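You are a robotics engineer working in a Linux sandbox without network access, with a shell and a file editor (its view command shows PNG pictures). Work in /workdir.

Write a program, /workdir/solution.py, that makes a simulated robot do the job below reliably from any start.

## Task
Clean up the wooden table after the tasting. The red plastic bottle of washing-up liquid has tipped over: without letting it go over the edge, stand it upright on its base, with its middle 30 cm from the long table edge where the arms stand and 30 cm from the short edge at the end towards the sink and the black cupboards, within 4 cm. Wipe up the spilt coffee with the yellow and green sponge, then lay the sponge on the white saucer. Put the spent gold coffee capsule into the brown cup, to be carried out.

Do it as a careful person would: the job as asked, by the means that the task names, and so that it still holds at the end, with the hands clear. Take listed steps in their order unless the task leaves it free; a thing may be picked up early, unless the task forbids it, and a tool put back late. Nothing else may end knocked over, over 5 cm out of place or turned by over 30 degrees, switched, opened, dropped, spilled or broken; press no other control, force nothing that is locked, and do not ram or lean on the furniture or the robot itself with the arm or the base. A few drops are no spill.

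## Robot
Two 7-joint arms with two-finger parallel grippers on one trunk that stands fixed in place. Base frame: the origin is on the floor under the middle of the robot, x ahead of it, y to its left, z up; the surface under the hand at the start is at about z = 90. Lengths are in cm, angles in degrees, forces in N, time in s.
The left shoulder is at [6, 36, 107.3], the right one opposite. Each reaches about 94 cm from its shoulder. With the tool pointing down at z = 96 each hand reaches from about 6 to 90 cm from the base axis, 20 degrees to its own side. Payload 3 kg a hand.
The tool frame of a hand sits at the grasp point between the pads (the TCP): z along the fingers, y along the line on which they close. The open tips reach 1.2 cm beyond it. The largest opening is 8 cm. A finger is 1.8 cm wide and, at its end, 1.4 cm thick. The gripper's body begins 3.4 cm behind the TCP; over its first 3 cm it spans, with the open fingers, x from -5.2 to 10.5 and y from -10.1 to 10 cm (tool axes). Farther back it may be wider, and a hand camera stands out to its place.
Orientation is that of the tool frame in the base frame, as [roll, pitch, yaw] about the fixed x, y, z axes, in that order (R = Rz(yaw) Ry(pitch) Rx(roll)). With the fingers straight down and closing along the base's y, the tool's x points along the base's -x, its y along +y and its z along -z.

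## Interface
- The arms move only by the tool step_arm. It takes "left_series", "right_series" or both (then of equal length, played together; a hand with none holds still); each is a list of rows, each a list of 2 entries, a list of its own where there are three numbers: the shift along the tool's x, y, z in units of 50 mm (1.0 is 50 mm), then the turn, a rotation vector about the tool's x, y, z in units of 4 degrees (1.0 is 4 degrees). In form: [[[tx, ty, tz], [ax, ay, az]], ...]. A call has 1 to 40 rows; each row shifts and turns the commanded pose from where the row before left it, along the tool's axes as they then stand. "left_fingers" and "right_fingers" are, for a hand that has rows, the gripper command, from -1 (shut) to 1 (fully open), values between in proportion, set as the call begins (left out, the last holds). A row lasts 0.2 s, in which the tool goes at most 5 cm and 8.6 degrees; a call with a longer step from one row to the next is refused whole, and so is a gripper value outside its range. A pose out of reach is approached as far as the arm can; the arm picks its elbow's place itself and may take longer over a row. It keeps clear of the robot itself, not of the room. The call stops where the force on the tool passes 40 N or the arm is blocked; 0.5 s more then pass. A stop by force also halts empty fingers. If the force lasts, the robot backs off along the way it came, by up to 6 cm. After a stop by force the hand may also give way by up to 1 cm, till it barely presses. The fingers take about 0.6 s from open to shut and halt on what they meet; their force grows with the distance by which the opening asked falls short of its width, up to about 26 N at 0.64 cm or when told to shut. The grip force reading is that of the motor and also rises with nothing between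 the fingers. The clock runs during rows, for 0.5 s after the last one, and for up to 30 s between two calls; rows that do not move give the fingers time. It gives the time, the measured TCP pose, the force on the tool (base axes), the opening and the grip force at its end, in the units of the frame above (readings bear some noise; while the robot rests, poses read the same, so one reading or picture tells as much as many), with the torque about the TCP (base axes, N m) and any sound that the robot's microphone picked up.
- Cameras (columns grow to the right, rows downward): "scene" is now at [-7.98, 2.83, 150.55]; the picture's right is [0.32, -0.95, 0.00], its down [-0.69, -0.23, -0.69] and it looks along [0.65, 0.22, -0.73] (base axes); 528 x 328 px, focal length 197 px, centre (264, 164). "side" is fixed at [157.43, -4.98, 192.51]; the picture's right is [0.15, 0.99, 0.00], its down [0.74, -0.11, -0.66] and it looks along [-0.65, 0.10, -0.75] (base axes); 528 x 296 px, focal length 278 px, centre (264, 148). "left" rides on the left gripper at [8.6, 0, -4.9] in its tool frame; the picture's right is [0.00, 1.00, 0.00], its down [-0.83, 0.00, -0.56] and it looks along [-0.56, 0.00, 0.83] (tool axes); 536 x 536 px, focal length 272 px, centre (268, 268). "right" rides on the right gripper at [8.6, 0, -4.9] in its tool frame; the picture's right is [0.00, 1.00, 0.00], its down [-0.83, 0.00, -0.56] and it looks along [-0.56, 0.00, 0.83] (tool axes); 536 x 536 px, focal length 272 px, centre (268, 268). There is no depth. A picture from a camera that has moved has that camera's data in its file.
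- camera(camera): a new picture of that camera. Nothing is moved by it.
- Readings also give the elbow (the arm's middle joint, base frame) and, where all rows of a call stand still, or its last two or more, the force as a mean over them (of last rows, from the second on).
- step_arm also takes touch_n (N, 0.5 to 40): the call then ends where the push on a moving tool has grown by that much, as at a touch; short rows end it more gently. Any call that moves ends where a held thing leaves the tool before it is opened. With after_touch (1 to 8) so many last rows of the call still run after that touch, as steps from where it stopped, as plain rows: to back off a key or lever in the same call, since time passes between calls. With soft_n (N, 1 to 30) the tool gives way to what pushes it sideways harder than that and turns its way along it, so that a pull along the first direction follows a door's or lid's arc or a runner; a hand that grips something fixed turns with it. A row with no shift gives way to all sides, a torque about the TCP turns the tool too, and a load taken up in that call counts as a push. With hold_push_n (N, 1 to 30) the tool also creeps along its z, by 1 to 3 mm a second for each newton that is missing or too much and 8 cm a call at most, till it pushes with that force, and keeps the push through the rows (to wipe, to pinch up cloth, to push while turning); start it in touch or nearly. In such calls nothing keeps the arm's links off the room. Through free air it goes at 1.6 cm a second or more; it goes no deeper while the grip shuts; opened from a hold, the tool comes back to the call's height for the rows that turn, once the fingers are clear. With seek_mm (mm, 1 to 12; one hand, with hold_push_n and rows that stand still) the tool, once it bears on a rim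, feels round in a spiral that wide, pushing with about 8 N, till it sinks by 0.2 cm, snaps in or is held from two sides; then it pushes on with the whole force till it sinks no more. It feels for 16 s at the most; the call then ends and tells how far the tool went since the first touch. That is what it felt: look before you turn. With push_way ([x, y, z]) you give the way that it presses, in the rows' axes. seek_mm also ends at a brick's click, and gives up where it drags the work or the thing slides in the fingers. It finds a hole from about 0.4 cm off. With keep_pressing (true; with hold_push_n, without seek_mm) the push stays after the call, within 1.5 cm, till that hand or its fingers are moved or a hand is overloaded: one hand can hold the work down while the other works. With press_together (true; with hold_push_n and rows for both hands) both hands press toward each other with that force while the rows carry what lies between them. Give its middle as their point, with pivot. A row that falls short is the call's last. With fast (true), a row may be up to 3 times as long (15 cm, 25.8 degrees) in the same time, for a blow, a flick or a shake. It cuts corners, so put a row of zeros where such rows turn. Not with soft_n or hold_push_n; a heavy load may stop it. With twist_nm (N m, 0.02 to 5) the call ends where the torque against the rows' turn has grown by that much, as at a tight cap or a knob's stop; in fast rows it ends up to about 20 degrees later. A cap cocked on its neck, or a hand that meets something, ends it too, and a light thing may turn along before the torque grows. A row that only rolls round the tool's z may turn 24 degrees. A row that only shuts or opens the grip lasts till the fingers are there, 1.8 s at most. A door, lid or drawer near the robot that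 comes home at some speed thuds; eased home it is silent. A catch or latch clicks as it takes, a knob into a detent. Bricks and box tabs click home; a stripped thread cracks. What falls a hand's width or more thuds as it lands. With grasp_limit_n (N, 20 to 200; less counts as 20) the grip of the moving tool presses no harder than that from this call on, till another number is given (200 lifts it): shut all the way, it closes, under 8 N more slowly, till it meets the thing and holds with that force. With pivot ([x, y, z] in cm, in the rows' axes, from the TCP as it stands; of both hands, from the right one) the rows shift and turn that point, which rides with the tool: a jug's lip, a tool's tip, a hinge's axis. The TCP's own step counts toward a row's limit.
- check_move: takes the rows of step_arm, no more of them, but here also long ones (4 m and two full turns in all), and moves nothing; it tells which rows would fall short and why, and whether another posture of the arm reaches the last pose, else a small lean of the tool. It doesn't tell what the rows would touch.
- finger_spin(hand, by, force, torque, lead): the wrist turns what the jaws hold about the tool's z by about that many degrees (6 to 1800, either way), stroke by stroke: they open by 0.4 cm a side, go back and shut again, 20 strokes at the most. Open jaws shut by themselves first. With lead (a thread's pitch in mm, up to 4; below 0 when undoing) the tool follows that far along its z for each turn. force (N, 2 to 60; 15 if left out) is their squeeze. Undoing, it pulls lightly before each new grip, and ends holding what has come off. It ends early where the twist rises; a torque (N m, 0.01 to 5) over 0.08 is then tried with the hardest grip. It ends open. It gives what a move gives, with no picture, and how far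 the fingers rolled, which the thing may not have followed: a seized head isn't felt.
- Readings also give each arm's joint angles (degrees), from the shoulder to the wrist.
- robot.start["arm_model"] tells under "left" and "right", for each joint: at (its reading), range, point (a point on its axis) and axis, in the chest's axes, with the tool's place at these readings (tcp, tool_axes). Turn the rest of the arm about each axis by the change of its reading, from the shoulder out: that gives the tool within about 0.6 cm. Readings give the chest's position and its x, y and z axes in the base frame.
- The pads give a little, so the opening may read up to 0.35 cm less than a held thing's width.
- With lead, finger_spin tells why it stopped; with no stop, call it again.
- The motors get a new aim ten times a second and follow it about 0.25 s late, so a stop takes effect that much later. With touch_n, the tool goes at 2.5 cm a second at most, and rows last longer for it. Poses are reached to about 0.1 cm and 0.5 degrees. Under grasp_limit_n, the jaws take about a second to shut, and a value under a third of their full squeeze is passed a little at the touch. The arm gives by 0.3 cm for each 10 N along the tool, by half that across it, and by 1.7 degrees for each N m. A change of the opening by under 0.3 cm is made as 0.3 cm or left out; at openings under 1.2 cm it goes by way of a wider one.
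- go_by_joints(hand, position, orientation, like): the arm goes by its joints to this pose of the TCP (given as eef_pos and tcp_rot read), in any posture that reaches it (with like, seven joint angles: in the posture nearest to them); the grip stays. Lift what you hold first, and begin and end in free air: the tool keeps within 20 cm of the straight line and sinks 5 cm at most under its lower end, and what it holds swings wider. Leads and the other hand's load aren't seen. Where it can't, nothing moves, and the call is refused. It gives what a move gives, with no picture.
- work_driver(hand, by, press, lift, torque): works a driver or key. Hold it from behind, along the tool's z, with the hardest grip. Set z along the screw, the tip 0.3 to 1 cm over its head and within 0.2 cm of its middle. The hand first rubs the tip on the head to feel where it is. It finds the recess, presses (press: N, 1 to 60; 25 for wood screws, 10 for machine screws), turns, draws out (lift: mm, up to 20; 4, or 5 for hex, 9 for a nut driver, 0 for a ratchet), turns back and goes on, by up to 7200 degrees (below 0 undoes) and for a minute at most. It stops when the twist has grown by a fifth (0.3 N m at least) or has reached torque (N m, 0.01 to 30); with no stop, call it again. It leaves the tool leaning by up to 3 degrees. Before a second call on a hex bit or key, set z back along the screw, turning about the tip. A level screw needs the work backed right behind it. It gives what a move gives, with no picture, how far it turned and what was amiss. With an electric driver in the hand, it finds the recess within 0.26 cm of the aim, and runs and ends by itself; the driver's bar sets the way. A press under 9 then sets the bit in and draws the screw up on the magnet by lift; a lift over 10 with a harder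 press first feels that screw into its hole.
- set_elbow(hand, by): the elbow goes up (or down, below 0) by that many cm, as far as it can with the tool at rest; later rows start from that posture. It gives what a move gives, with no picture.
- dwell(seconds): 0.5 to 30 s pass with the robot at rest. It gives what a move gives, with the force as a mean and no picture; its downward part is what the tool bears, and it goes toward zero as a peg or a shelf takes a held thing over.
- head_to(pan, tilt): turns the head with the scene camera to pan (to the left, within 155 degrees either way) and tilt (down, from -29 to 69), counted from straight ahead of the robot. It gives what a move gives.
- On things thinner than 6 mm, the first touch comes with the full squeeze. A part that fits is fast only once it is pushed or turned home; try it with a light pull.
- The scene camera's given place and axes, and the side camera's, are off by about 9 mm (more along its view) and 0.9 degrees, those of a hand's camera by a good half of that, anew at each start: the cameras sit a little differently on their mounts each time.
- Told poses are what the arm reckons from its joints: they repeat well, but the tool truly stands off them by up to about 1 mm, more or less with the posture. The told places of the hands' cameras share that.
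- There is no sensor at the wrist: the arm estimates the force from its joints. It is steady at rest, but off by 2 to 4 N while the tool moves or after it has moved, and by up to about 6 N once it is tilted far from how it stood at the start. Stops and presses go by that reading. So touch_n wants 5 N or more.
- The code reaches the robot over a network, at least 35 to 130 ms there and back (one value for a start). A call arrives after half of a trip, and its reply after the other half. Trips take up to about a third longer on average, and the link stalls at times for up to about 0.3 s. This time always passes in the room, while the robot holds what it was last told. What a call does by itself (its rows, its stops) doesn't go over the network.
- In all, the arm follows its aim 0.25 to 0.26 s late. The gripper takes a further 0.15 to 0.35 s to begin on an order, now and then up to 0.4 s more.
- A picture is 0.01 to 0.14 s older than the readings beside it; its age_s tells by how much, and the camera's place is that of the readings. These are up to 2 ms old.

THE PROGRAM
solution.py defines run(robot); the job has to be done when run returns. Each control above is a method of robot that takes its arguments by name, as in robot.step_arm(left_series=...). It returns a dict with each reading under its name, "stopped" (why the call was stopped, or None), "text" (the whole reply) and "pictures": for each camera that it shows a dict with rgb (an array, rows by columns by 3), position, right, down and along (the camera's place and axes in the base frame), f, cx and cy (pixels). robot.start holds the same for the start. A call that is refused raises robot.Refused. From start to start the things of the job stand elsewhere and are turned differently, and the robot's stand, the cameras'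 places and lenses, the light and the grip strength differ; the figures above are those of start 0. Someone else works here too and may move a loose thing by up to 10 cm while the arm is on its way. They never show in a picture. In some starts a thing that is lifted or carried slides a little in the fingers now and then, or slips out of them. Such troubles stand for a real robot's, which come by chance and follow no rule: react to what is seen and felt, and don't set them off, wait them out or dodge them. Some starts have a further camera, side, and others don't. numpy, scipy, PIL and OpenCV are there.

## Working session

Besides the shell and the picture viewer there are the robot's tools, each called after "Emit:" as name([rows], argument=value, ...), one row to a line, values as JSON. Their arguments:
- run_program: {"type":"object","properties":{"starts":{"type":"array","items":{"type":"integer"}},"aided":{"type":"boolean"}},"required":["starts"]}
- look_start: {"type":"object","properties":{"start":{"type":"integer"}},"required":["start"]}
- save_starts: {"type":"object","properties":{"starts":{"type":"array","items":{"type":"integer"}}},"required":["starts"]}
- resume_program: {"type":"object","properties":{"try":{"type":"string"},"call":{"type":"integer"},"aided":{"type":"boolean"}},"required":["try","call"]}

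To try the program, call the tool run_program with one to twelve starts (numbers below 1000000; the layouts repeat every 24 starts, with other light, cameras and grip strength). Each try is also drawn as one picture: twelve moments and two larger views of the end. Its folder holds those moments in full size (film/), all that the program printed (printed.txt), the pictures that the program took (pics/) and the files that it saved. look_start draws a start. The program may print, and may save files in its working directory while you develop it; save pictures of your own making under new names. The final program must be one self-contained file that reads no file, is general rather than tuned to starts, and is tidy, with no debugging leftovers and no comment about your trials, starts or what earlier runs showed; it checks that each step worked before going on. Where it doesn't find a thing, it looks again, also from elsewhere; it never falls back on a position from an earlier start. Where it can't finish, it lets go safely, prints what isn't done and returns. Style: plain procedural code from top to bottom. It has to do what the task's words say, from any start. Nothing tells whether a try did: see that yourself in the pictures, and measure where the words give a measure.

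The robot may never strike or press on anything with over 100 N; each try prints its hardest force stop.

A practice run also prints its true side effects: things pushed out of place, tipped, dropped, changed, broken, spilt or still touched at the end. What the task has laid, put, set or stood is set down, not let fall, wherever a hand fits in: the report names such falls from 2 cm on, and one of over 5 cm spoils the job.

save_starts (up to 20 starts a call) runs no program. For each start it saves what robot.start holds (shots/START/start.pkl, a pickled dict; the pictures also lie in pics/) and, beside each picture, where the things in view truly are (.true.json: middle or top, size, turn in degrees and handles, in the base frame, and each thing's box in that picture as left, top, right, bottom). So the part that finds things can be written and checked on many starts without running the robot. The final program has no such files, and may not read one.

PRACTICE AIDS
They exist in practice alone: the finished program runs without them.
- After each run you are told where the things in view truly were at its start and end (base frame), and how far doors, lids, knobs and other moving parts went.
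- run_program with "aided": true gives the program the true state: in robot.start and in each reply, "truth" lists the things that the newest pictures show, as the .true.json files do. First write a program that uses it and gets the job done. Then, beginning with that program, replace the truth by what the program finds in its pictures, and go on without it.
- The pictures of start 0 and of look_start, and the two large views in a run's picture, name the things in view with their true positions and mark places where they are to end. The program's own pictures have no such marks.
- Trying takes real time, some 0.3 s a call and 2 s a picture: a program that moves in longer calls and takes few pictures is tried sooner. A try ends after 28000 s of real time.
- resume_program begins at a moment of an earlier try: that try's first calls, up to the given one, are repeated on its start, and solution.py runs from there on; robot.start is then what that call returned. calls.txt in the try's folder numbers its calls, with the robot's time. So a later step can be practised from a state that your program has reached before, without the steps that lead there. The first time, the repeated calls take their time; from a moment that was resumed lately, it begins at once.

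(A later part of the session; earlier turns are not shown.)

```bash
cd /workdir && wc -l src/* && cat src/a_head.py src/b_views.py
```

```text
  118 src/a_head.py
  159 src/b_views.py
  240 src/c_things.py
  108 src/d_clear.py
  142 src/e_arm.py
  160 src/f_move.py
  520 src/g_jobs.py
 1447 total
"""Clean up the tasting table: stand the bottle up, wipe the coffee, lay the sponge on
the saucer and put the capsule into the cup.

Lengths are in cm, angles in degrees, forces in N. A pose is (position, rotation matrix).
"""
import itertools
import re

import cv2
import numpy as np
from scipy import ndimage, optimize
from scipy.spatial.transform import Rotation

HANDS = ("left", "right")
UP = np.array([0.0, 0.0, 1.0])

TABLE_Z = 90.0
TABLE_SIZE = np.array([100.0, 120.0])
BOTTLE_GOAL = np.array([30.0, 30.0])  # from the table's near right corner

# The bottle in its own axes: x from the base to the cap, y across its wide side.
# Columns: x, half width, half thickness.
BOTTLE = np.array([[0.0, 3.9, 2.2], [0.5, 3.95, 2.45], [3.5, 4.0, 2.5], [7.0, 3.65, 2.3], [10.0, 3.95, 2.5],
                   [13.0, 3.95, 2.5], [14.5, 3.3, 2.3], [16.0, 2.63, 2.0], [18.5, 1.5, 1.35], [19.4, 1.18, 1.18],
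                   [19.5, 1.5, 1.5], [21.1, 1.5, 1.5], [21.2, 0.9, 0.9], [22.5, 0.9, 0.9]])
BOTTLE_WAIST, BOTTLE_BALANCE, BOTTLE_SHOULDER, BOTTLE_COLLAR, BOTTLE_TIP = 7.0, 10.1, 12.8, 19.5, 21.9
SPONGE_SIZE = np.array([9.0, 6.0, 3.2])
SAUCER_RADIUS, SAUCER_HEIGHT = 7.45, 2.0
CUP_RADIUS, CUP_HEIGHT = 4.9, 5.9
CUP_SECTION = np.array([[2.4, 0.7], [3.4, 2.0], [4.0, 4.5], [4.2, 6.1], [5.2, 6.1], [5.3, 0.0]])  # radius, height
CAPSULE_RADIUS, CAPSULE_HEIGHT = 1.85, 2.6
# How high another thing can be, by the area that it covers: up to the tamper, up to the bag and the jug, the scale.
CLUTTER_HEIGHTS = ((40, 9.0), (200, 19.5), (np.inf, 2.5))

OPEN = 8.0  # the fingers' largest opening
HOVER = 2.3  # how far a load is lifted
HIGH = 128.0  # a hand at this height is clear of everything on the table

# The table top is mapped on this grid.
CELL = 0.5
GRID = np.stack(np.meshgrid(np.arange(5, 140, CELL), np.arange(-105, 110, CELL), indexing="ij"), -1)

state = {}


class Trouble(Exception):
    """A step did not go as planned."""


# ---------------------------------------------------------------- geometry

def turn(vector):
    """Rotation matrix of a rotation vector in degrees."""
    return cv2.Rodrigues(np.radians(np.asarray(vector, float)))[0]


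def turn_between(first, second):
    """Rotation vector, in the first frame's axes, that takes it to the second."""
    return Rotation.from_matrix(first.T @ second).as_rotvec(degrees=True)


def compose(pose, inner):
    """A pose given within another pose, in that pose's parent frame."""
    return pose[0] + pose[1] @ inner[0], pose[1] @ inner[1]


def inverse(pose):
    return -pose[0] @ pose[1], pose[1].T


def placed(points, pose):
    return pose[0] + points @ pose[1].T


def shifted(pose, shift):
    return pose[0] + shift, pose[1]


def pointing(heading, pitch):
    """Tool axes with the fingers along a heading, pitched below level, and the camera on their upper side."""
    return turn(heading * UP) @ turn([0, pitch + 90, 0]) @ turn(180 * UP)


def level(heading):
    return np.array([np.cos(np.radians(heading)), np.sin(np.radians(heading)), 0.0])


def heading_of(vector):
    return np.degrees(np.arctan2(vector[1], vector[0]))


def at_height(points, z):
    """The points' x and y, with the given z."""
    points = np.asarray(points, float)
    return np.concatenate([points[..., :2], np.full(points.shape[:-1] + (1,), float(z))], -1)


def apart(first, second):
    """Horizontal distance."""
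    return np.linalg.norm(np.asarray(first)[..., :2] - np.asarray(second)[..., :2], axis=-1)


def lattice(*ranges):
    return np.array(list(itertools.product(*ranges)), float)


def cells_of(points):
    """The grid's two indices for each point."""
    cells = np.rint((points[..., :2] - GRID[0, 0]) / CELL).astype(int)
    return tuple(np.clip(cells[..., axis], 0, GRID.shape[axis] - 1) for axis in (0, 1))


def disc(radius):
    """A round kernel for the grid."""
    steps = np.arange(-int(radius / CELL), int(radius / CELL) + 1) * CELL
    return (np.hypot(*np.meshgrid(steps, steps)) <= radius + 1e-6).astype(np.uint8)


# ---------------------------------------------------------------- pictures

def colour_masks(rgb):
    """Sorts the pixels by their colour relative to the wood, which cancels light and colour cast."""
    smooth = cv2.GaussianBlur(rgb.astype(np.float32), (0, 0), 0.7) + 4
    r, g, b = smooth.transpose(2, 0, 1)
    warm = (g > 0.6 * r) & (g < 0.95 * r) & (b < 0.6 * r) & (r > 60)
    wood = np.median(smooth[warm], 0) if warm.mean() > 0.03 else np.array([185.0, 140.0, 65.0])
    light = r / wood[0]
    green, blue = g / wood[1] / light, b / wood[2] / light
    return {
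        "wood": (green > 0.9) & (green < np.where(r > 250, 1.3, 1.13)) & (blue > 0.68) & (blue < 1.6) & (light > 0.42),
        "dark": light < 0.42,
        "red": green < 0.55,
        "green": (green > 1.6) & (blue > 1.8) & (blue < 1.7 * green),
        "white": (green > 1.1) & (green < 1.42) & (blue > 1.85) & (light > 0.55),
        "coffee": (green > 0.55) & (green < 0.82) & (blue < 0.58),
        "gold": (green > 0.68) & (blue < 0.62) & (light > 0.25),
    }


def large_parts(mask, least=None):
    """The connected parts of a mask with at least so many cells; without a number, the largest."""
    labels = ndimage.label(mask)[0]
    sizes = np.bincount(labels[mask], minlength=labels.max() + 1)
    return mask & (sizes >= (least or sizes.max()))[labels]


def make_view(camera, picture, free_rows=None):
    """A picture with its colour masks and its camera's pose. A held thing leaves only the upper rows free."""
    rgb = np.asarray(picture["rgb"])
    rows, columns = np.indices(rgb.shape[:2])
    usable = np.ones(rgb.shape[:2], bool)
    if free_rows:
        usable = rows < free_rows
    elif camera in HANDS:  # leave out the hand's own open fingers and body
        aside = abs(columns - picture["cx"])
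        usable = (rows < np.maximum(325, 155 + aside)) | ((rows < 475) & (aside < 65))
    axes = np.array([picture["right"], picture["down"], picture["along"]], float).T
    view = dict(colour_masks(rgb), camera=camera, rgb=rgb, usable=usable, focal=picture["f"],
                centre=np.array([picture["cx"], picture["cy"]]) - 0.5,
                told=(np.array(picture["position"], float), axes))
    apply_mount(view)
    return view


def apply_mount(view):
    """Corrects the told camera pose by how the camera was found to sit on its mount."""
    position, axes = view["told"]
    mount = state["mounts"].get(view["camera"], np.zeros(6))
    view["position"], view["axes"] = position + axes @ mount[:3], axes @ turn(mount[3:])


def project(view, points):
    local = (points - view["position"]) @ view["axes"]
    return view["centre"] + view["focal"] * local[..., :2] / np.maximum(local[..., 2:], 1e-3)


def rays_of(view, pixels):
    rays = np.c_[(np.atleast_2d(pixels) - view["centre"]) / view["focal"], np.ones(len(np.atleast_2d(pixels)))]
    rays = rays @ view["axes"].T
    return rays / np.linalg.norm(rays, axis=1, keepdims=True)


def on_plane(view, pixels, z):
    """Where the rays through these pixels meet the level plane at z."""
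    rays = rays_of(view, pixels)
    return view["position"] + rays * (z - view["position"][2]) / np.minimum(rays[:, 2:], -1e-3)


def sample(view, mask, points):
    """For each point: whether it shows in the mask, and whether the view sees it at all."""
    height, width = mask.shape
    pixels = np.rint(np.clip(project(view, points), -1, 5000)).astype(int)
    columns, rows = np.clip(pixels[..., 0], 0, width - 1), np.clip(pixels[..., 1], 0, height - 1)
    seen = (columns == pixels[..., 0]) & (rows == pixels[..., 1]) & view["usable"][rows, columns]
    return seen & mask[rows, columns], seen


def share(views, colour, points):
    """For each point: in what share of the views that see it it has this colour, and how many see it."""
    shown, seen = np.sum([sample(view, view[colour], points) for view in views], 0)
    return (shown / np.maximum(seen, 1)).astype(np.float32), seen


def wood_grain(view, plane, blur):
    """The wood's pattern as the view shows it on the plane's points, and where it can be trusted."""
    pixels = np.clip(project(view, plane), -9, 5000).astype(np.float32)
    grey = cv2.GaussianBlur(np.log(view["rgb"][..., 1].astype(np.float32) + 4), (0, 0), 0.8)
    grey = cv2.remap(grey, pixels, None, cv2.INTER_LINEAR)
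    wood = (sample(view, view["wood"], plane)[0] & on_table(plane, 1.5)).astype(np.float32)
    wood = cv2.erode(wood, np.ones((5, 5), np.uint8))
    fine, coarse = [cv2.GaussianBlur(grey * wood, (0, 0), size) / (cv2.GaussianBlur(wood, (0, 0), size) + 1e-4)
                    for size in (blur, 3 * blur)]
    steep = view["position"][2] - TABLE_Z > 0.7 * apart(plane, view["position"])
    return fine - coarse, steep & (cv2.GaussianBlur(wood, (0, 0), 2 * blur) > 0.97)


def calibrate_mounts(views):
    """Finds the hand cameras' mounts that make the wood's pattern agree between all views."""
    plane = at_height(GRID, TABLE_Z)
    prior = np.tile([0.4, 0.4, 0.4, 0.4, 0.4, 0.4], 2) ** -2.0
    for blur in (2.5, 2.5, 2.5, 1.5, 1.5, 1.5, 0.8, 0.8, 0.8):
        grains, valid = map(np.array, zip(*[wood_grain(view, plane, blur) for view in views]))
        shared = valid.sum(0) >= 2
        slopes = np.stack(np.gradient(grains, CELL, axis=(1, 2)), -1)[:, shared]
        grains, valid = grains[:, shared], valid[:, shared]
        weights = valid / valid.sum(0)
        slope = np.einsum("vn,vnk->nk", weights, slopes)
        effects = np.zeros(grains.shape + (12,))
        for view, effect in zip(views, effects):
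            sight = plane[shared] - view["position"]
            push = np.c_[slope, -np.sum(slope * sight[:, :2], 1) / sight[:, 2]]
            first = 6 * HANDS.index(view["camera"])
            effect[:, first:first + 6] = np.c_[push @ view["axes"], np.radians(np.cross(sight, push)) @ view["axes"]]
        errors = (grains - np.sum(weights * grains, 0))[valid]
        effects = (effects - np.einsum("vn,vnk->nk", weights, effects))[valid]
        spread = 1.5 * np.median(abs(errors)) + 1e-6
        weighted = effects.T / (1 + (errors / spread) ** 2) / (10 * spread) ** 2
        mounts = np.concatenate([state["mounts"][hand] for hand in HANDS])
        mounts += np.linalg.solve(weighted @ effects + np.diag(prior), weighted @ errors - prior * mounts)
        state["mounts"] = dict(zip(HANDS, mounts.reshape(2, 6)))
        for view in views:
            apply_mount(view)


# ---------------------------------------------------------------- the table

def find_table(views):
    """The table's near right corner and its axes, from its two straight edges there; or None."""
    wood, seen = share(views, "wood", at_height(GRID, TABLE_Z))
    top = ndimage.binary_fill_holes(large_parts(ndimage.binary_opening(wood > 0.3, disc(2))))
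    edges = [GRID[top & np.roll((seen > 0) & ~top, 1, axis)] - CELL / 2 for axis in (0, 1)]
    best = (0, None)
    for yaw in np.arange(-25, 25, 0.25):
        axes = turn(yaw * UP)[:2, :2]
        lines = []
        for edge, normal in zip(edges, axes.T):
            offsets = np.sort(edge @ normal)
            ends = np.searchsorted(offsets, offsets + 1.2)
            start = np.argmax(ends - np.arange(len(offsets))) if len(offsets) else 0
            lines.append(offsets[start:ends[start]] if len(offsets) else offsets)
        if min(map(len, lines)) * CELL > 15 and sum(map(len, lines)) > best[0]:
            best = (sum(map(len, lines)), (axes @ [line.mean() for line in lines], axes))
    return best[1]


def table_point(along, across):
    """The point so far from the table's near edge and from its right edge."""
    corner, axes = state["table"]
    return at_height(corner + axes @ [along, across], TABLE_Z)


def on_table(points, margin=0.0):
    corner, axes = state["table"]
    local = (points[..., :2] - corner) @ axes
    return np.all((local > margin) & (local < TABLE_SIZE - margin), -1)
```

```bash
cd /workdir && cat src/c_things.py src/d_clear.py
```

```text
# ---------------------------------------------------------------- finding things
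#
# A "miss" function takes rays in a thing's own axes and tells by how much each passes
# outside (or, below zero, inside) the thing's outline.

def flat_hits(origins, rays):
    return origins[:, :2] - rays[:, :2] * origins[:, 2:] / np.where(abs(rays[:, 2:]) < 1e-3, 1e-3, rays[:, 2:])


def saucer_miss(origins, rays):
    return np.linalg.norm(flat_hits(origins, rays), axis=1) - SAUCER_RADIUS


def cup_miss(origins, rays):
    return np.linalg.norm(flat_hits(origins, rays), axis=1) - CUP_RADIUS


def sponge_miss(origins, rays):
    beyond = abs(flat_hits(origins, rays)) - SPONGE_SIZE[:2] / 2 + 0.5
    return np.linalg.norm(np.maximum(beyond, 0), axis=1) + np.minimum(beyond.max(1), 0) - 0.5


def bottle_miss(origins, rays):
    nearest = np.sum(([10.0, 0, 0] - origins) * rays, 1)
    for span in (12.0, 3.0, 0.75, 0.19):
        depths = nearest[:, None] + np.linspace(-span, span, 9)
        x, y, z = (origins[:, None] + depths[..., None] * rays[:, None]).transpose(2, 0, 1)
        wide, thick = np.interp(x, BOTTLE[:, 0], BOTTLE[:, 1]), np.interp(x, BOTTLE[:, 0], BOTTLE[:, 2])
        oval = (abs(y / wide) ** 2.3 + abs(z / thick) ** 2.3) ** (1 / 2.3) + 1e-9
        outside = np.maximum(np.hypot(y, z) * (1 - 1 / oval), np.maximum(-x, x - BOTTLE[-1, 0]))
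        nearest = depths[np.arange(len(rays)), outside.argmin(1)]
    return outside.min(1)


# For each thing: its colour, its miss function, its middle along its x, and how far from there its outline may lie.
OUTLINES = {"bottle": ("red", bottle_miss, 10, 13), "sponge": ("green", sponge_miss, 0, 8),
            "saucer": ("white", saucer_miss, 0, 11), "cup": ("white", cup_miss, 0, 7.5)}


def outline_rays(view, colour, middle, reach):
    """Origins and directions of the rays through a colour's outline near a point, and the length each stands for."""
    mask, usable = view[colour], view["usable"]
    sight = middle - view["position"]
    pixel = max(sight @ view["axes"][:, 2], 5) / view["focal"]
    if colour == "red":  # the label, the cap and the glossy sides are not red: the bottle ends where the wood begins
        mask = large_parts(view["wood"], 400)
        whole = ndimage.binary_dilation(view["red"], iterations=2 + int(4 / pixel), mask=~mask)
        usable = usable & ndimage.binary_dilation(whole)
    down = np.argwhere((mask[1:] != mask[:-1]) & usable[1:] & usable[:-1]) + [0.5, 0]
    across = np.argwhere((mask[:, 1:] != mask[:, :-1]) & usable[:, 1:] & usable[:, :-1]) + [0, 0.5]
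    rays = rays_of(view, np.r_[down, across][:, ::-1])
    rays = rays[(np.linalg.norm(np.cross(rays, sight), axis=1) < reach) & (rays @ sight > 0)]
    stride = 1 + len(rays) // 300
    return np.c_[np.tile(view["position"], (len(rays), 1)), rays, np.full(len(rays), 0.8 * stride * pixel)][::stride]


def fit_outline(views, name, pose, slack):
    """Fits a thing's pose to the outlines in the views.

    slack tells how far the pose may plausibly be off: in the base's x, y, z and about the
    thing's own axes. Returns the length of outline that agrees, and the pose.
    """
    position, axes = pose
    colour, miss, middle, reach = OUTLINES[name]
    outline = np.concatenate([outline_rays(view, colour, position + middle * axes[:, 0], reach) for view in views])
    if len(outline) < 10:
        return 0.0, pose

    def misses(change):
        turned = axes @ turn(change[3:])
        return miss((outline[:, :3] - position - change[:3]) @ turned, outline[:, 3:6] @ turned)

    free = np.flatnonzero(slack)
    prior = np.array(slack, float)[free] ** -2
    change = np.zeros(6)
    for scale in (1.5, 1.2, 1.0, 0.7, 0.5, 0.4, 0.3, 0.25, 0.25):
        errors = misses(change)
        slopes = np.array([misses(change + step) - errors for step in 0.05 * np.eye(6)[free]]) / 0.05
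        weighted = slopes * outline[:, 6] / (1 + (errors / scale) ** 2) ** 2 / 0.2 ** 2
        change[free] -= np.linalg.solve(weighted @ slopes.T + np.diag(prior), weighted @ errors + prior * change[free])
    return outline[abs(misses(change)) < 0.35, 6].sum(), (position + change[:3], axes @ turn(change[3:]))


def fitted(views, name, pose, slack, least=9.0):
    """The fitted pose, or None where less than this length of outline agrees with it."""
    agreed, pose = fit_outline(views, name, pose, slack)
    return pose if agreed > least else None


def best_pose(views, colour, positions, rotations, inside, outside):
    """Of these poses, the one whose inside points show the colour and whose outside points don't."""
    points = np.r_[inside, outside]
    signs = np.r_[np.full(len(inside), 1 / len(inside)), np.full(len(outside), -0.5 / len(outside))]
    scores = np.array([share(views, colour, positions[:, None] + points @ axes.T)[0] @ signs for axes in rotations])
    rotation, position = np.unravel_index(scores.argmax(), scores.shape)
    return positions[position], rotations[rotation]


def colour_map(views, colour, z):
    """The share of a colour over the table, as if everything lay at height z."""
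    return share(views, colour, at_height(GRID, z))[0] * on_table(GRID, -3)


def mean_within(values, radius, hole=0.0):
    """For each cell, the mean of a map over a disc or a ring around it."""
    kernel = disc(radius).astype(np.float32)
    if hole:
        kernel -= np.pad(disc(hole), (len(kernel) - len(disc(hole))) // 2)
    return cv2.filter2D(values, -1, kernel / kernel.sum())


def peak(values, z):
    return values.max(), at_height(GRID[np.unravel_index(values.argmax(), values.shape)], z)


def find_cup(views):
    """The middle of the cup's rim, from its white inside."""
    white = colour_map(views, "white", TABLE_Z + CUP_HEIGHT)
    score, middle = peak(mean_within(white, 4.5) - mean_within(white, 7, 5.5), TABLE_Z + CUP_HEIGHT)
    return fitted(views, "cup", (middle, np.eye(3)), [2, 2, 0, 0, 0, 0]) if score > 0.5 else None


def find_saucer(views, cup):
    """The middle and the plane of the saucer's rim."""
    white = colour_map(views, "white", TABLE_Z + SAUCER_HEIGHT)
    if cup is not None:
        white[apart(GRID, cup[0]) < CUP_RADIUS + 2] = 0
    score, middle = peak(mean_within(white, 7.5) + mean_within(white, 7, 5) - mean_within(white, 9.5, 8),
                         TABLE_Z + SAUCER_HEIGHT)
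    return fitted(views, "saucer", (middle, np.eye(3)), [2, 2, 1.5, 12, 12, 0]) if score > 0.6 else None


def find_sponge(views, saucer):
    """The middle of the sponge's green top, with x along its length."""
    score, middle = peak(mean_within(colour_map(views, "green", TABLE_Z + 3.5), 4), TABLE_Z + SPONGE_SIZE[2])
    if score < 0.4:
        return None
    if saucer is not None and apart(middle, saucer[0]) < SAUCER_RADIUS + 2:
        middle += 1.5 * UP
    pose = best_pose(views, "green", middle + lattice(range(-2, 3), range(-2, 3), [0]),
                     [turn(heading * UP) for heading in range(0, 180, 15)],
                     lattice([-3.8, 0, 3.8], [-2.3, 0, 2.3], [0]), lattice([-3, 0, 3], [-4, 4], [0]))
    return fitted(views, "sponge", pose, [2, 2, 0, 0, 0, 20])


def find_bottle(views):
    """The middle of the bottle's base, with x towards the cap, whether it lies or stands."""
    score, patch = peak(mean_within(colour_map(views, "red", TABLE_Z + 2.5), 2.5), TABLE_Z)
    if score < 0.3:
        return None
    middle = np.array([10.0, 0, 0])
    inside = np.r_[lattice([1, 2.5, 11.5, 13], [-3, 0, 3], [0]), lattice([15.5], [-1.8, 1.8], [0]), [[18, 0, 0]]]
    outside = np.r_[lattice([17], [-3.5, 3.5], [0]), lattice([2, 12], [-5, 5], [0]), [[-2, 0, 0], [21, 0, 0]]]
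    around = patch + lattice(range(-10, 11), range(-10, 11), [0])
    lying = [(2.5, [turn(heading * UP) for heading in range(0, 360, 10)], [2, 2, 0.1, 0, 3, 15])]
    standing = [(middle[0], [upright(heading)], [2, 2, 0, 30, 0, 0]) for heading in (0, 45, 90, 135)]
    fits = []
    for height, rotations, slack in lying + standing:
        position, axes = best_pose(views, "red", around + height * UP, rotations, inside - middle, outside - middle)
        agreed, pose = fit_outline(views, "bottle", (position - axes @ middle, axes), slack)
        fits.append((agreed * share(views, "red", placed(inside, pose))[0].mean() ** 2, pose))
    score, pose = max(fits, key=lambda fit: fit[0])
    return pose if score > 8 else None


def find_bottle_in_hand(view, tool, grip):
    """How the bottle sits in the fingers, from its two sides and its cap's lower edge; or None."""
    red = large_parts(ndimage.binary_opening(view["red"], iterations=3) & view["usable"])
    background = large_parts(view["wood"] | view["white"], 4000)
    rows = np.flatnonzero(red.sum(1) > 40)
    edges = []
    for row in rows[12::6]:  # the glossy sides mirror the room: the bottle ends where the background begins
        for side, end in zip((-1, 1), np.flatnonzero(red[row])[[0, -1]]):
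            gaps = side * (np.flatnonzero(background[row]) - end)
            gap = np.min(gaps, initial=999, where=gaps > 0)
            edges += [[end + side * gap, row]] if gap < 0.2 * red[row].sum() else []
    if len(edges) < 10:
        return None
    sides = rays_of(view, edges)

    def changed(change):  # it may have slid, and swung about the pads
        return compose((np.zeros(3), turn([0, change[3], change[4]])), shifted(grip, change[:3]))

    def errors(change):
        base, axes = compose(tool, changed(change))
        camera = (view["position"] - base) @ axes
        collar = placed(np.r_[BOTTLE_COLLAR, 1.4 * camera[1:] / np.hypot(*camera[1:])], (base, axes))
        collar_error = (max(project(view, collar)[1], 0) - rows[0]) / 10
        return np.r_[bottle_miss(camera[None], sides @ axes) / 0.1, np.tile(np.r_[collar_error, change / [6, 0.6, 0.8, 40, 4]], 6)]

    bounds = -np.inf, [0.2] + [np.inf] * 4  # along its length it slides only towards its base
    fits = [optimize.least_squares(errors, [0, 0, 0, swing, 0], bounds=bounds, loss="cauchy", x_scale=[1, 1, 1, 6, 6])
            for swing in (0, 12)]
    fit = min(fits, key=lambda fit: fit.cost)
    return changed(fit.x * [1, 0, 1, 1, 0]) if np.median(abs(fit.fun)) < 2 else None


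def upright(heading):
    """The axes of the standing bottle."""
    return turn(heading * UP) @ turn([0, -90, 0])


def is_upright(bottle):
    return bottle[1][2, 0] > 0.95


def find_spill(views):
    """The cells under the largest puddle of coffee, or None."""
    puddle = large_parts(ndimage.binary_closing(colour_map(views, "coffee", TABLE_Z) > 0.55, disc(1)))
    return ndimage.binary_fill_holes(puddle) if puddle.sum() * CELL ** 2 > 10 else None


def find_capsule(views, where):
    """The middle of the capsule's foot: a small golden brown patch with wood around it, in the given cells."""
    gold, wood = colour_map(views, "gold", TABLE_Z + 1), colour_map(views, "wood", TABLE_Z + 1)
    likeness = (mean_within(gold, 1.5) - 2 * mean_within(gold, 3.5, 2.2)) * mean_within(wood, 3.5, 2.2) * where
    score, middle = peak(likeness, TABLE_Z)
    if score < 0.25:
        return None
    middles = []
    for view in views:
        pixels = np.argwhere(view["gold"] & view["usable"] & ~ndimage.binary_dilation(view["red"], iterations=4))
        patch = on_plane(view, pixels[:, ::-1], TABLE_Z + 1)[:, :2].astype(np.float32)
        patch = patch[apart(patch, middle) < 2.6]
        if len(patch) > 10:
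            hull = cv2.moments(cv2.convexHull(patch))
            middles += [[hull["m10"] / hull["m00"], hull["m01"] / hull["m00"]]] if hull["m00"] > 2 else []
    return at_height(np.median(middles or [middle], 0), TABLE_Z), np.eye(3)


def gold_in_cup(views, cup):
    """Whether the capsule shows against the cup's white inside."""
    areas = []
    for view in views:
        rim = at_height(GRID[apart(GRID, cup[0]) < CUP_RADIUS - 1], cup[0][2])
        shown, seen = sample(view, view["gold"] | view["wood"], rim)
        areas.append(shown.sum() * CELL ** 2 * seen.all())
    return max(areas) > 2.5


# ---------------------------------------------------------------- keeping clear

def box_points(x, y, z, step=1.2):
    """Points on the faces of a box, given by its three ranges."""
    points = lattice(*[np.linspace(low, high, int(np.ceil((high - low) / step)) + 1) for low, high in (x, y, z)])
    return points[np.any((points == points.min(0)) | (points == points.max(0)), 1)]


def oval_points(profile):
    """Points on a body with oval sections. The profile's rows are x, half width and half thickness."""
    rows = np.concatenate([np.linspace(first, second, int(np.linalg.norm(second - first) / 0.3) + 2)
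                           for first, second in zip(profile, profile[1:])])
    angles = np.linspace(0, 2 * np.pi, 160)
    return (rows[:, None] * np.c_[np.ones(160), np.cos(angles), np.sin(angles)]).reshape(-1, 3)


def round_points(profile):
    """Points on a body that is round about z. The profile's rows are z and radius."""
    return oval_points(np.array(profile, float)[:, [0, 1, 1]])[:, ::-1]


SHAPES = {
    "bottle": oval_points(BOTTLE),
    "sponge": box_points((-4.5, 4.5), (-3, 3), (-SPONGE_SIZE[2], 0), 0.33),
    "saucer": round_points([[0.2, SAUCER_RADIUS], [SAUCER_HEIGHT, 3], [SAUCER_HEIGHT, 0]]),
    "cup": round_points([[0, CUP_RADIUS + 0.3], [0, 0]]),
    "capsule": round_points([[0, CAPSULE_RADIUS], [0.3, 1.55], [CAPSULE_HEIGHT, 1.15], [CAPSULE_HEIGHT, 0]]),
}
HAND_BODY = np.concatenate([
    box_points((-2, 2), (-10.1, 10.1), (-4.6, -3.4)), box_points((-3.2, 3.2), (-10.2, 10.2), (-10, -7), 1.6),
    box_points((-5.4, -3.2), (-3, 3), (-7.5, -3.6)), box_points((7.3, 10.7), (-2.1, 2.1), (-7.6, -4.3)),
    box_points((-4.5, 4.5), (-4.5, 4.5), (-18, -11), 3)])


def hand_points(opening):
    """Points on the hand and on what it holds, in the tool's axes."""
    finger = np.r_[box_points((-0.9, 0.9), (0, 1.4), (-1, 1.2)), box_points((-1, 1), (0, 2.4), (-3, -2))]
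    finger[:, 1] += opening / 2
    parts = [HAND_BODY, finger, finger * [1, -1, 1]]
    if state["load"]:
        shape = SHAPES[state["load"]["name"]]
        parts.append(placed(shape[::1 + len(shape) // 500], state["load"]["grip"]))
    return np.concatenate(parts)


def bare_wood(view):
    """The pixels that show the table top. Wood-coloured print within a dark thing is left out."""
    pixels = np.indices(view["wood"].shape)[::-1].reshape(2, -1).T
    top = on_table(on_plane(view, pixels, TABLE_Z), 1.0).reshape(view["wood"].shape)
    covered = (view["dark"] & view["usable"] & top).astype(np.uint8)
    for outline in cv2.findContours(covered, cv2.RETR_EXTERNAL, cv2.CHAIN_APPROX_SIMPLE)[0]:
        cv2.fillConvexPoly(covered, cv2.convexHull(outline), 1)
    return ndimage.binary_opening(view["wood"], iterations=2) & (covered == 0)


def thing_heights(names):
    """A map of how high the named things reach."""
    heights = np.full(GRID.shape[:2], TABLE_Z, np.float32)
    for name in names:
        if state["things"][name] is not None:
            points = placed(SHAPES[name], state["things"][name])
            np.maximum.at(heights, cells_of(points), np.maximum(points[:, 2], TABLE_Z + 1))
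    return heights


def map_clutter(views, margin):
    """A map of how high the other things on the table may reach, going by the wood that they hide.

    The tall ones are widened by the margin, as they may overhang their foot.
    """
    for view in views:
        view["bare"] = bare_wood(view)
    known = ndimage.binary_dilation((thing_heights(SHAPES) > TABLE_Z) | state["spill"], disc(1.5))
    bare, seen = share(views, "bare", at_height(GRID, TABLE_Z + 0.5))
    solid = ndimage.binary_opening((bare == 0) & (seen > 0) & on_table(GRID, 2) & ~known, np.ones((2, 2)))
    labels, count = ndimage.label(solid)
    heights = np.full(GRID.shape[:2], TABLE_Z, np.float32)
    for label in range(1, count + 1):
        footprint = labels == label
        columns, top = GRID[footprint], 1.5
        highest = next(height for area, height in CLUTTER_HEIGHTS if len(columns) * CELL ** 2 < area)
        while len(columns) and top < highest:
            columns = columns[share(views, "bare", at_height(columns, TABLE_Z + top - 0.5))[0] == 0]
            top += 0.5
        footprint = ndimage.binary_dilation(footprint, disc(margin if top > 10 else 0.5))
        heights[footprint] = np.maximum(heights[footprint], TABLE_Z + top)
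    return heights


def clearance_field(*ignored):
    """For each height and cell, roughly how far it is to the nearest thing; below zero inside one."""
    if state["load"]:
        ignored += (state["load"]["name"],)
    heights = np.maximum(state["clutter"], thing_heights(set(SHAPES) - set(ignored)))
    layers = [np.full(heights.shape, 9, np.float32)]
    for z in np.arange(TABLE_Z, HIGH, CELL):
        solid = (heights > z).astype(np.uint8)
        outside, inside = [np.minimum(cv2.distanceTransform(mask, cv2.DIST_L2, 5), 30) for mask in (1 - solid, solid)]
        layers.append(np.minimum(CELL * (outside - inside - 0.5 + solid), np.maximum(layers[-1], 0) + 1.5 * CELL))
    return np.array(layers[1:])


def clearance(field, points):
    """The least clearance in each set of points."""
    layers = np.clip((points[..., 2] - TABLE_Z) / CELL, 0, len(field) - 1).astype(int)
    return field[(layers,) + cells_of(points)].min(-1)
```

```bash
cd /workdir && cat src/e_arm.py src/f_move.py
```

```text
# ---------------------------------------------------------------- the arms' geometry

def arm_frames(hand, angles):
    """The tool's pose at these joint angles, and a point on each joint's axis with that axis."""
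    model = state["arms"][hand]
    shift, axes = state["chest"]
    points, directions = [], []
    for at, point, axis, angle in zip(model["at"], model["point"], model["axis"], angles):
        points.append(shift + axes @ point)
        directions.append(axes @ axis)
        axes = axes @ turn(axis * (angle - at))
        shift = points[-1] - axes @ point
    return (shift + axes @ model["tcp"], axes @ model["tool_axes"].T), np.array(points), np.array(directions)


def shoulder(hand):
    return placed(state["arms"][hand]["point"][1], state["chest"])


def bearing(hand, position):
    """The heading from the shoulder to a point."""
    return heading_of(position - shoulder(hand))


def spare_reach(hand, pose):
    """How much farther the arm could stretch, going by where its wrist has to be."""
    x, y, z = (shoulder(hand) - pose[0]) @ pose[1]
    return 71.9 - np.hypot(z + 20.7, np.hypot(x, y) - 8.8)


def usual_posture(hand, pose):
    """Joint angles that are roughly right for a pose, with the elbow up."""
    position, axes = pose
    side = 1 if hand == "right" else -1
    if axes[2, 2] > -0.45:  # level fingers need the forearm rolled over
        return np.array([side * bearing(hand, position) - 20, 13, 0, 137, 94, 79, 31])
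    roll = side * (bearing(hand, position) - heading_of(axes[:, 0] + axes[:, 2])) - 180
    return np.array([side * bearing(hand, position), 10, 0, 100, 0, 90, (roll + 225) % 360 - 225])


def solve_arm(hand, pose, angles):
    """Joint angles near the given ones that bring the tool to the pose, or None."""
    low, high = (state["arms"][hand]["range"] + [3, -3]).T
    low[3] = 30
    for _ in range(50):
        angles = np.clip(angles, low, high)
        (position, axes), points, directions = arm_frames(hand, angles)
        error = np.r_[pose[0] - position, 30 * axes @ np.radians(turn_between(axes, pose[1]))]
        if np.linalg.norm(error) < 0.08:
            return angles
        slopes = np.r_[np.cross(directions, position - points).T, 30 * directions.T]
        for _ in range(2):  # a joint at its limit leaves the work to the others
            change = np.degrees(slopes.T @ np.linalg.solve(slopes @ slopes.T + np.eye(6), error))
            slopes = slopes * ~((angles <= low) & (change < 0) | (angles >= high) & (change > 0))
        angles = angles + change * min(1, 20 / (abs(change).max() + 1e-9))
    return None


def arm_points(hand, angles):
    """Points on the underside of the forearm and the wrist."""
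    points = arm_frames(hand, angles)[1]
    middles = np.r_[np.linspace(points[3], points[4], 10), [points[6]]]
    ball = lattice([-1, 0, 1], [-1, 0, 1], [-1, -0.01])
    return (middles[:, None] + 7 * ball / np.linalg.norm(ball, axis=1, keepdims=True)).reshape(-1, 3)


# ---------------------------------------------------------------- planning
#
# An option is (cost, hand, leg). A leg is the list of poses that the tool takes close to a thing.

def rank(options, shape, field):
    """The options in which the hand keeps clear, the best first."""
    ranked = []
    for cost, hand, leg in options:
        spare = min(spare_reach(hand, pose) for pose in leg)
        if spare < 0.3:
            continue
        poses = [leg[0]] + [(position, last[1]) for first, last in zip(leg, leg[1:])
                            for position in np.linspace(first[0], last[0], 5)[1:]]
        room = min(clearance(field, placed(shape, pose)) for pose in poses)
        if room > -1.0:
            ranked.append((cost + 5 * np.exp(-room) + 0.5 * np.exp(-spare), hand, leg))
    return sorted(ranked, key=lambda option: option[0])


def postures_along(hand, poses, angles, field):
    """The joint angles for each of the poses in turn, or None where the arm falls short or meets something."""
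    postures = []
    for pose in poses:
        angles = solve_arm(hand, pose, angles)
        if angles is None or clearance(field, arm_points(hand, angles)) < 1:
            return None
        postures.append(angles)
    return postures


def feasible(options, shape, field):
    """Yields the options that the arm can do, the best first, each with the posture at its start."""
    for _, hand, leg in rank(options, shape, field)[:150]:
        postures = postures_along(hand, leg, usual_posture(hand, leg[0]), field)
        if postures is not None:
            yield hand, leg, postures[0]


def route(hand, start, goal, shape, field):
    """Poses from one posture to another, no higher than it takes to keep clear; or None."""
    parts = np.linspace(0, 1, 21)[:, None]
    postures = start + parts * (goal - start)
    poses = [arm_frames(hand, angles)[0] for angles in postures]
    bodies = np.array([np.r_[shape @ axes.T, arm_points(hand, angles) - position]
                       for angles, (position, axes) in zip(postures, poses)])
    line = poses[0][0] + parts * (poses[-1][0] - poses[0][0])
    length = np.linalg.norm(line[-1] - line[0])
    lifts = np.r_[0:5:0.5, 5:32]
    paths = []
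    for bend in (0, -0.2, -0.4, 0.2):  # towards the shoulder or away from it
        path = line + bend * length * np.sin(np.pi * parts) * level(bearing(hand, line.mean(0)))
        points = (path[:, None] + bodies)[:, None] + lifts[:, None, None] * UP
        room = np.minimum(clearance(field, points), points[..., 2].min(-1) - TABLE_Z + 1)
        wanted = np.minimum(room[0, 0] + 0.12 * length * parts, room[-1, 0] + 0.12 * length * (1 - parts))
        lift = ndimage.maximum_filter1d(lifts[np.argmax(room >= np.minimum(wanted - 0.3, 2.5), 1)], 3)
        heights = path[:, 2] + lift
        path[:, 2] = np.minimum(np.maximum.accumulate(heights), np.maximum.accumulate(heights[::-1])[::-1])
        paths.append((path[:, 2].mean() + 2 * abs(bend), path))
    for _, path in sorted(paths, key=lambda scored: scored[0]):
        lifted = [(position, axes) for position, (_, axes) in zip(path, poses)]
        if postures_along(hand, lifted, start, field) is not None:
            return lifted
    return None


def posture_above(hand, angles):
    """A posture high above this one, drawn in towards the shoulder as far as it has to be; or None."""
    position, axes = arm_frames(hand, angles)[0]
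    for back in range(0, 40, 4):
        pose = at_height(position, HIGH) - back * level(bearing(hand, position)), axes
        above = solve_arm(hand, pose, angles) if spare_reach(hand, pose) > 3 else None
        if above is not None:
            return above
    return None


# ---------------------------------------------------------------- moving

def command(name, **arguments):
    reply = getattr(state["robot"], name)(**arguments)
    state["readings"].update(reply)
    return reply


def reading(hand, name):
    return np.array(state["readings"][f"{hand}_{name}"], float)


def pose_of(hand):
    return reading(hand, "eef_pos"), Rotation.from_euler("xyz", reading(hand, "tcp_rot"), degrees=True).as_matrix()


def look(hand):
    free_rows = {"sponge": 235, "capsule": 320, "bottle": 345}[state["load"]["name"]] if state["load"] else None
    return make_view(hand, command("camera", camera=hand)["pictures"][hand], free_rows)


def rows_through(hand, poses, longest, widest):
    """Rows that take the tool through the poses in straight lines, each row within a length and a turn.

    Also returns, for each row, the number of the pose that it heads for.
    """
    position, axes = pose_of(hand)
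    rows, aims = [], []
    for aim, (goal, goal_axes) in enumerate(poses):
        shift, spin = goal - position, turn_between(axes, goal_axes)
        count = 1 + int(max(np.linalg.norm(shift) / longest, np.linalg.norm(spin) / widest))
        for _ in range(count):
            rows.append([(shift @ axes / count / 5).tolist(), (spin / count / 4).tolist()])
            aims.append(aim)
            axes = axes @ turn(spin / count)
        position = goal
    return rows, aims


def in_reach(hand, poses):
    """Whether the robot itself sees its way through the poses."""
    rows = rows_through(hand, poses, 100, 180)[0][:40]
    return "fall short" not in command("check_move", **{f"{hand}_series": rows})["text"]


def follow(hand, poses, step=2.5, resumes=4, **options):
    """Takes the tool through the poses. Returns why it was stopped on the way, or None."""
    rows, aims = rows_through(hand, poses, step, 6)
    for first in range(0, len(rows), 40):
        stopped = command("step_arm", **{f"{hand}_series": rows[first:first + 40]}, **options)["stopped"]
        slip = re.search(r"row (\d+).*left the tool", stopped or "")
        if slip and is_gripping(hand) and resumes:  # the load only shifted in the fingers
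            return follow(hand, poses[aims[first + int(slip[1]) - 1]:], step, resumes - 1, **options)
        if stopped:
            return stopped
    return None


def move(hand, poses, step=2.5, **options):
    """Takes the tool through the poses and makes sure that it arrives, with its load if it has one."""
    stopped = follow(hand, poses, step, **options)
    check_load(hand)
    if np.linalg.norm(pose_of(hand)[0] - poses[-1][0]) > 1.0:
        raise Trouble(f"the {hand} hand did not arrive ({stopped or 'it fell short'})")


def set_fingers(hand, opening, squeeze=200):
    state["opening"] = min(float(opening), OPEN)
    command("step_arm", **{f"{hand}_series": [[[0, 0, 0], [0, 0, 0]]] * 5, f"{hand}_fingers": state["opening"] / 4 - 1},
            grasp_limit_n=squeeze)


def is_gripping(hand):
    """Whether there is something between the fingers. A grip that reads slack is given a moment to settle."""
    if reading(hand, "finger_force") < 2.5:
        command("dwell", seconds=1)
    width = reading(hand, "grip_width")
    return width > 1.2 and (reading(hand, "finger_force") > 2.5 or width > state["opening"] + 1)


def check_load(hand):
    if state["load"] and not is_gripping(hand):
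        name, state["load"] = state["load"]["name"], None
        set_fingers(hand, reading(hand, "grip_width") + 1.5)
        raise Trouble(f"the {name} is not in the hand")


def travel(hand, angles):
    """Swings an empty arm to a posture high above the table. Returns whether it got there."""
    if state["working"] not in (None, hand):
        park()
    position, axes = arm_frames(hand, angles)[0]
    try:
        command("go_by_joints", hand=hand, position=position.tolist(), like=angles.tolist(),
                orientation=Rotation.from_matrix(axes).as_euler("xyz", degrees=True).tolist())
    except state["robot"].Refused:
        return False
    state["working"] = hand
    return np.linalg.norm(pose_of(hand)[0] - position) < 2


def travel_to(hand, position, pitch):
    pose = position, pointing(bearing(hand, position), pitch)
    angles = solve_arm(hand, pose, usual_posture(hand, pose))
    return angles is not None and travel(hand, angles)


def park():
    """Takes the working hand up and out of the other's way, with its fingers open."""
    hand = state["working"]
    if hand is None:
        return
    if pose_of(hand)[0][2] < HIGH - 3:
        angles = reading(hand, "joint angles")
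        above = posture_above(hand, angles)
        shape = hand_points(reading(hand, "grip_width"))
        path = above is not None and route(hand, angles, above, shape, clearance_field())
        follow(hand, path or [(at_height(pose_of(hand)[0], HIGH), pose_of(hand)[1])], 3.5)
    if reading(hand, "grip_width") < OPEN - 0.2:
        set_fingers(hand, OPEN)
    travel_to(hand, at_height(shoulder(hand) + [22, 26 if hand == "left" else -26, 0], HIGH), 80)
    state["working"] = None


def make_way(hand, position):
    """For work close to the other arm's shoulder, that arm faces the spot, as it is slimmest so, and holds its hand up."""
    other = HANDS[hand == "left"]
    if apart(position, shoulder(other)) < 25 and pose_of(other)[0][2] < HIGH + 20:
        travel_to(other, at_height(shoulder(other) + 24 * level(bearing(other, position)), HIGH + 36), 45)
        state["working"] = None


def approach(options, opening, name):
    """Brings an empty hand to the start of the best option for a thing. Returns the hand and the leg, or None."""
    shape, field = hand_points(opening), clearance_field(name)
    for hand, leg, angles in itertools.islice(feasible(options, shape, field), 12):
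        above = posture_above(hand, angles)
        path = above is not None and route(hand, above, angles, hand_points(OPEN), field)
        if not path:
            continue
        make_way(hand, leg[1][0])
        if travel(hand, above) and in_reach(hand, path + leg):
            move(hand, path + leg[:1], 3.5)
            return hand, leg
    return None


def carry(options, *ignored):
    """Carries the load to the start of the best option and returns its leg."""
    hand = state["working"]
    shape = hand_points(reading(hand, "grip_width") + 1)
    field, whole_field = clearance_field(*ignored), clearance_field()
    for _, leg, angles in itertools.islice(feasible(options, shape, field), 30):
        path = route(hand, reading(hand, "joint angles"), angles, shape, whole_field)
        if path and in_reach(hand, path + leg):
            move(hand, path + leg[:1])
            return leg
    raise Trouble(f"there is no clear way for the {state['load']['name']}")
```

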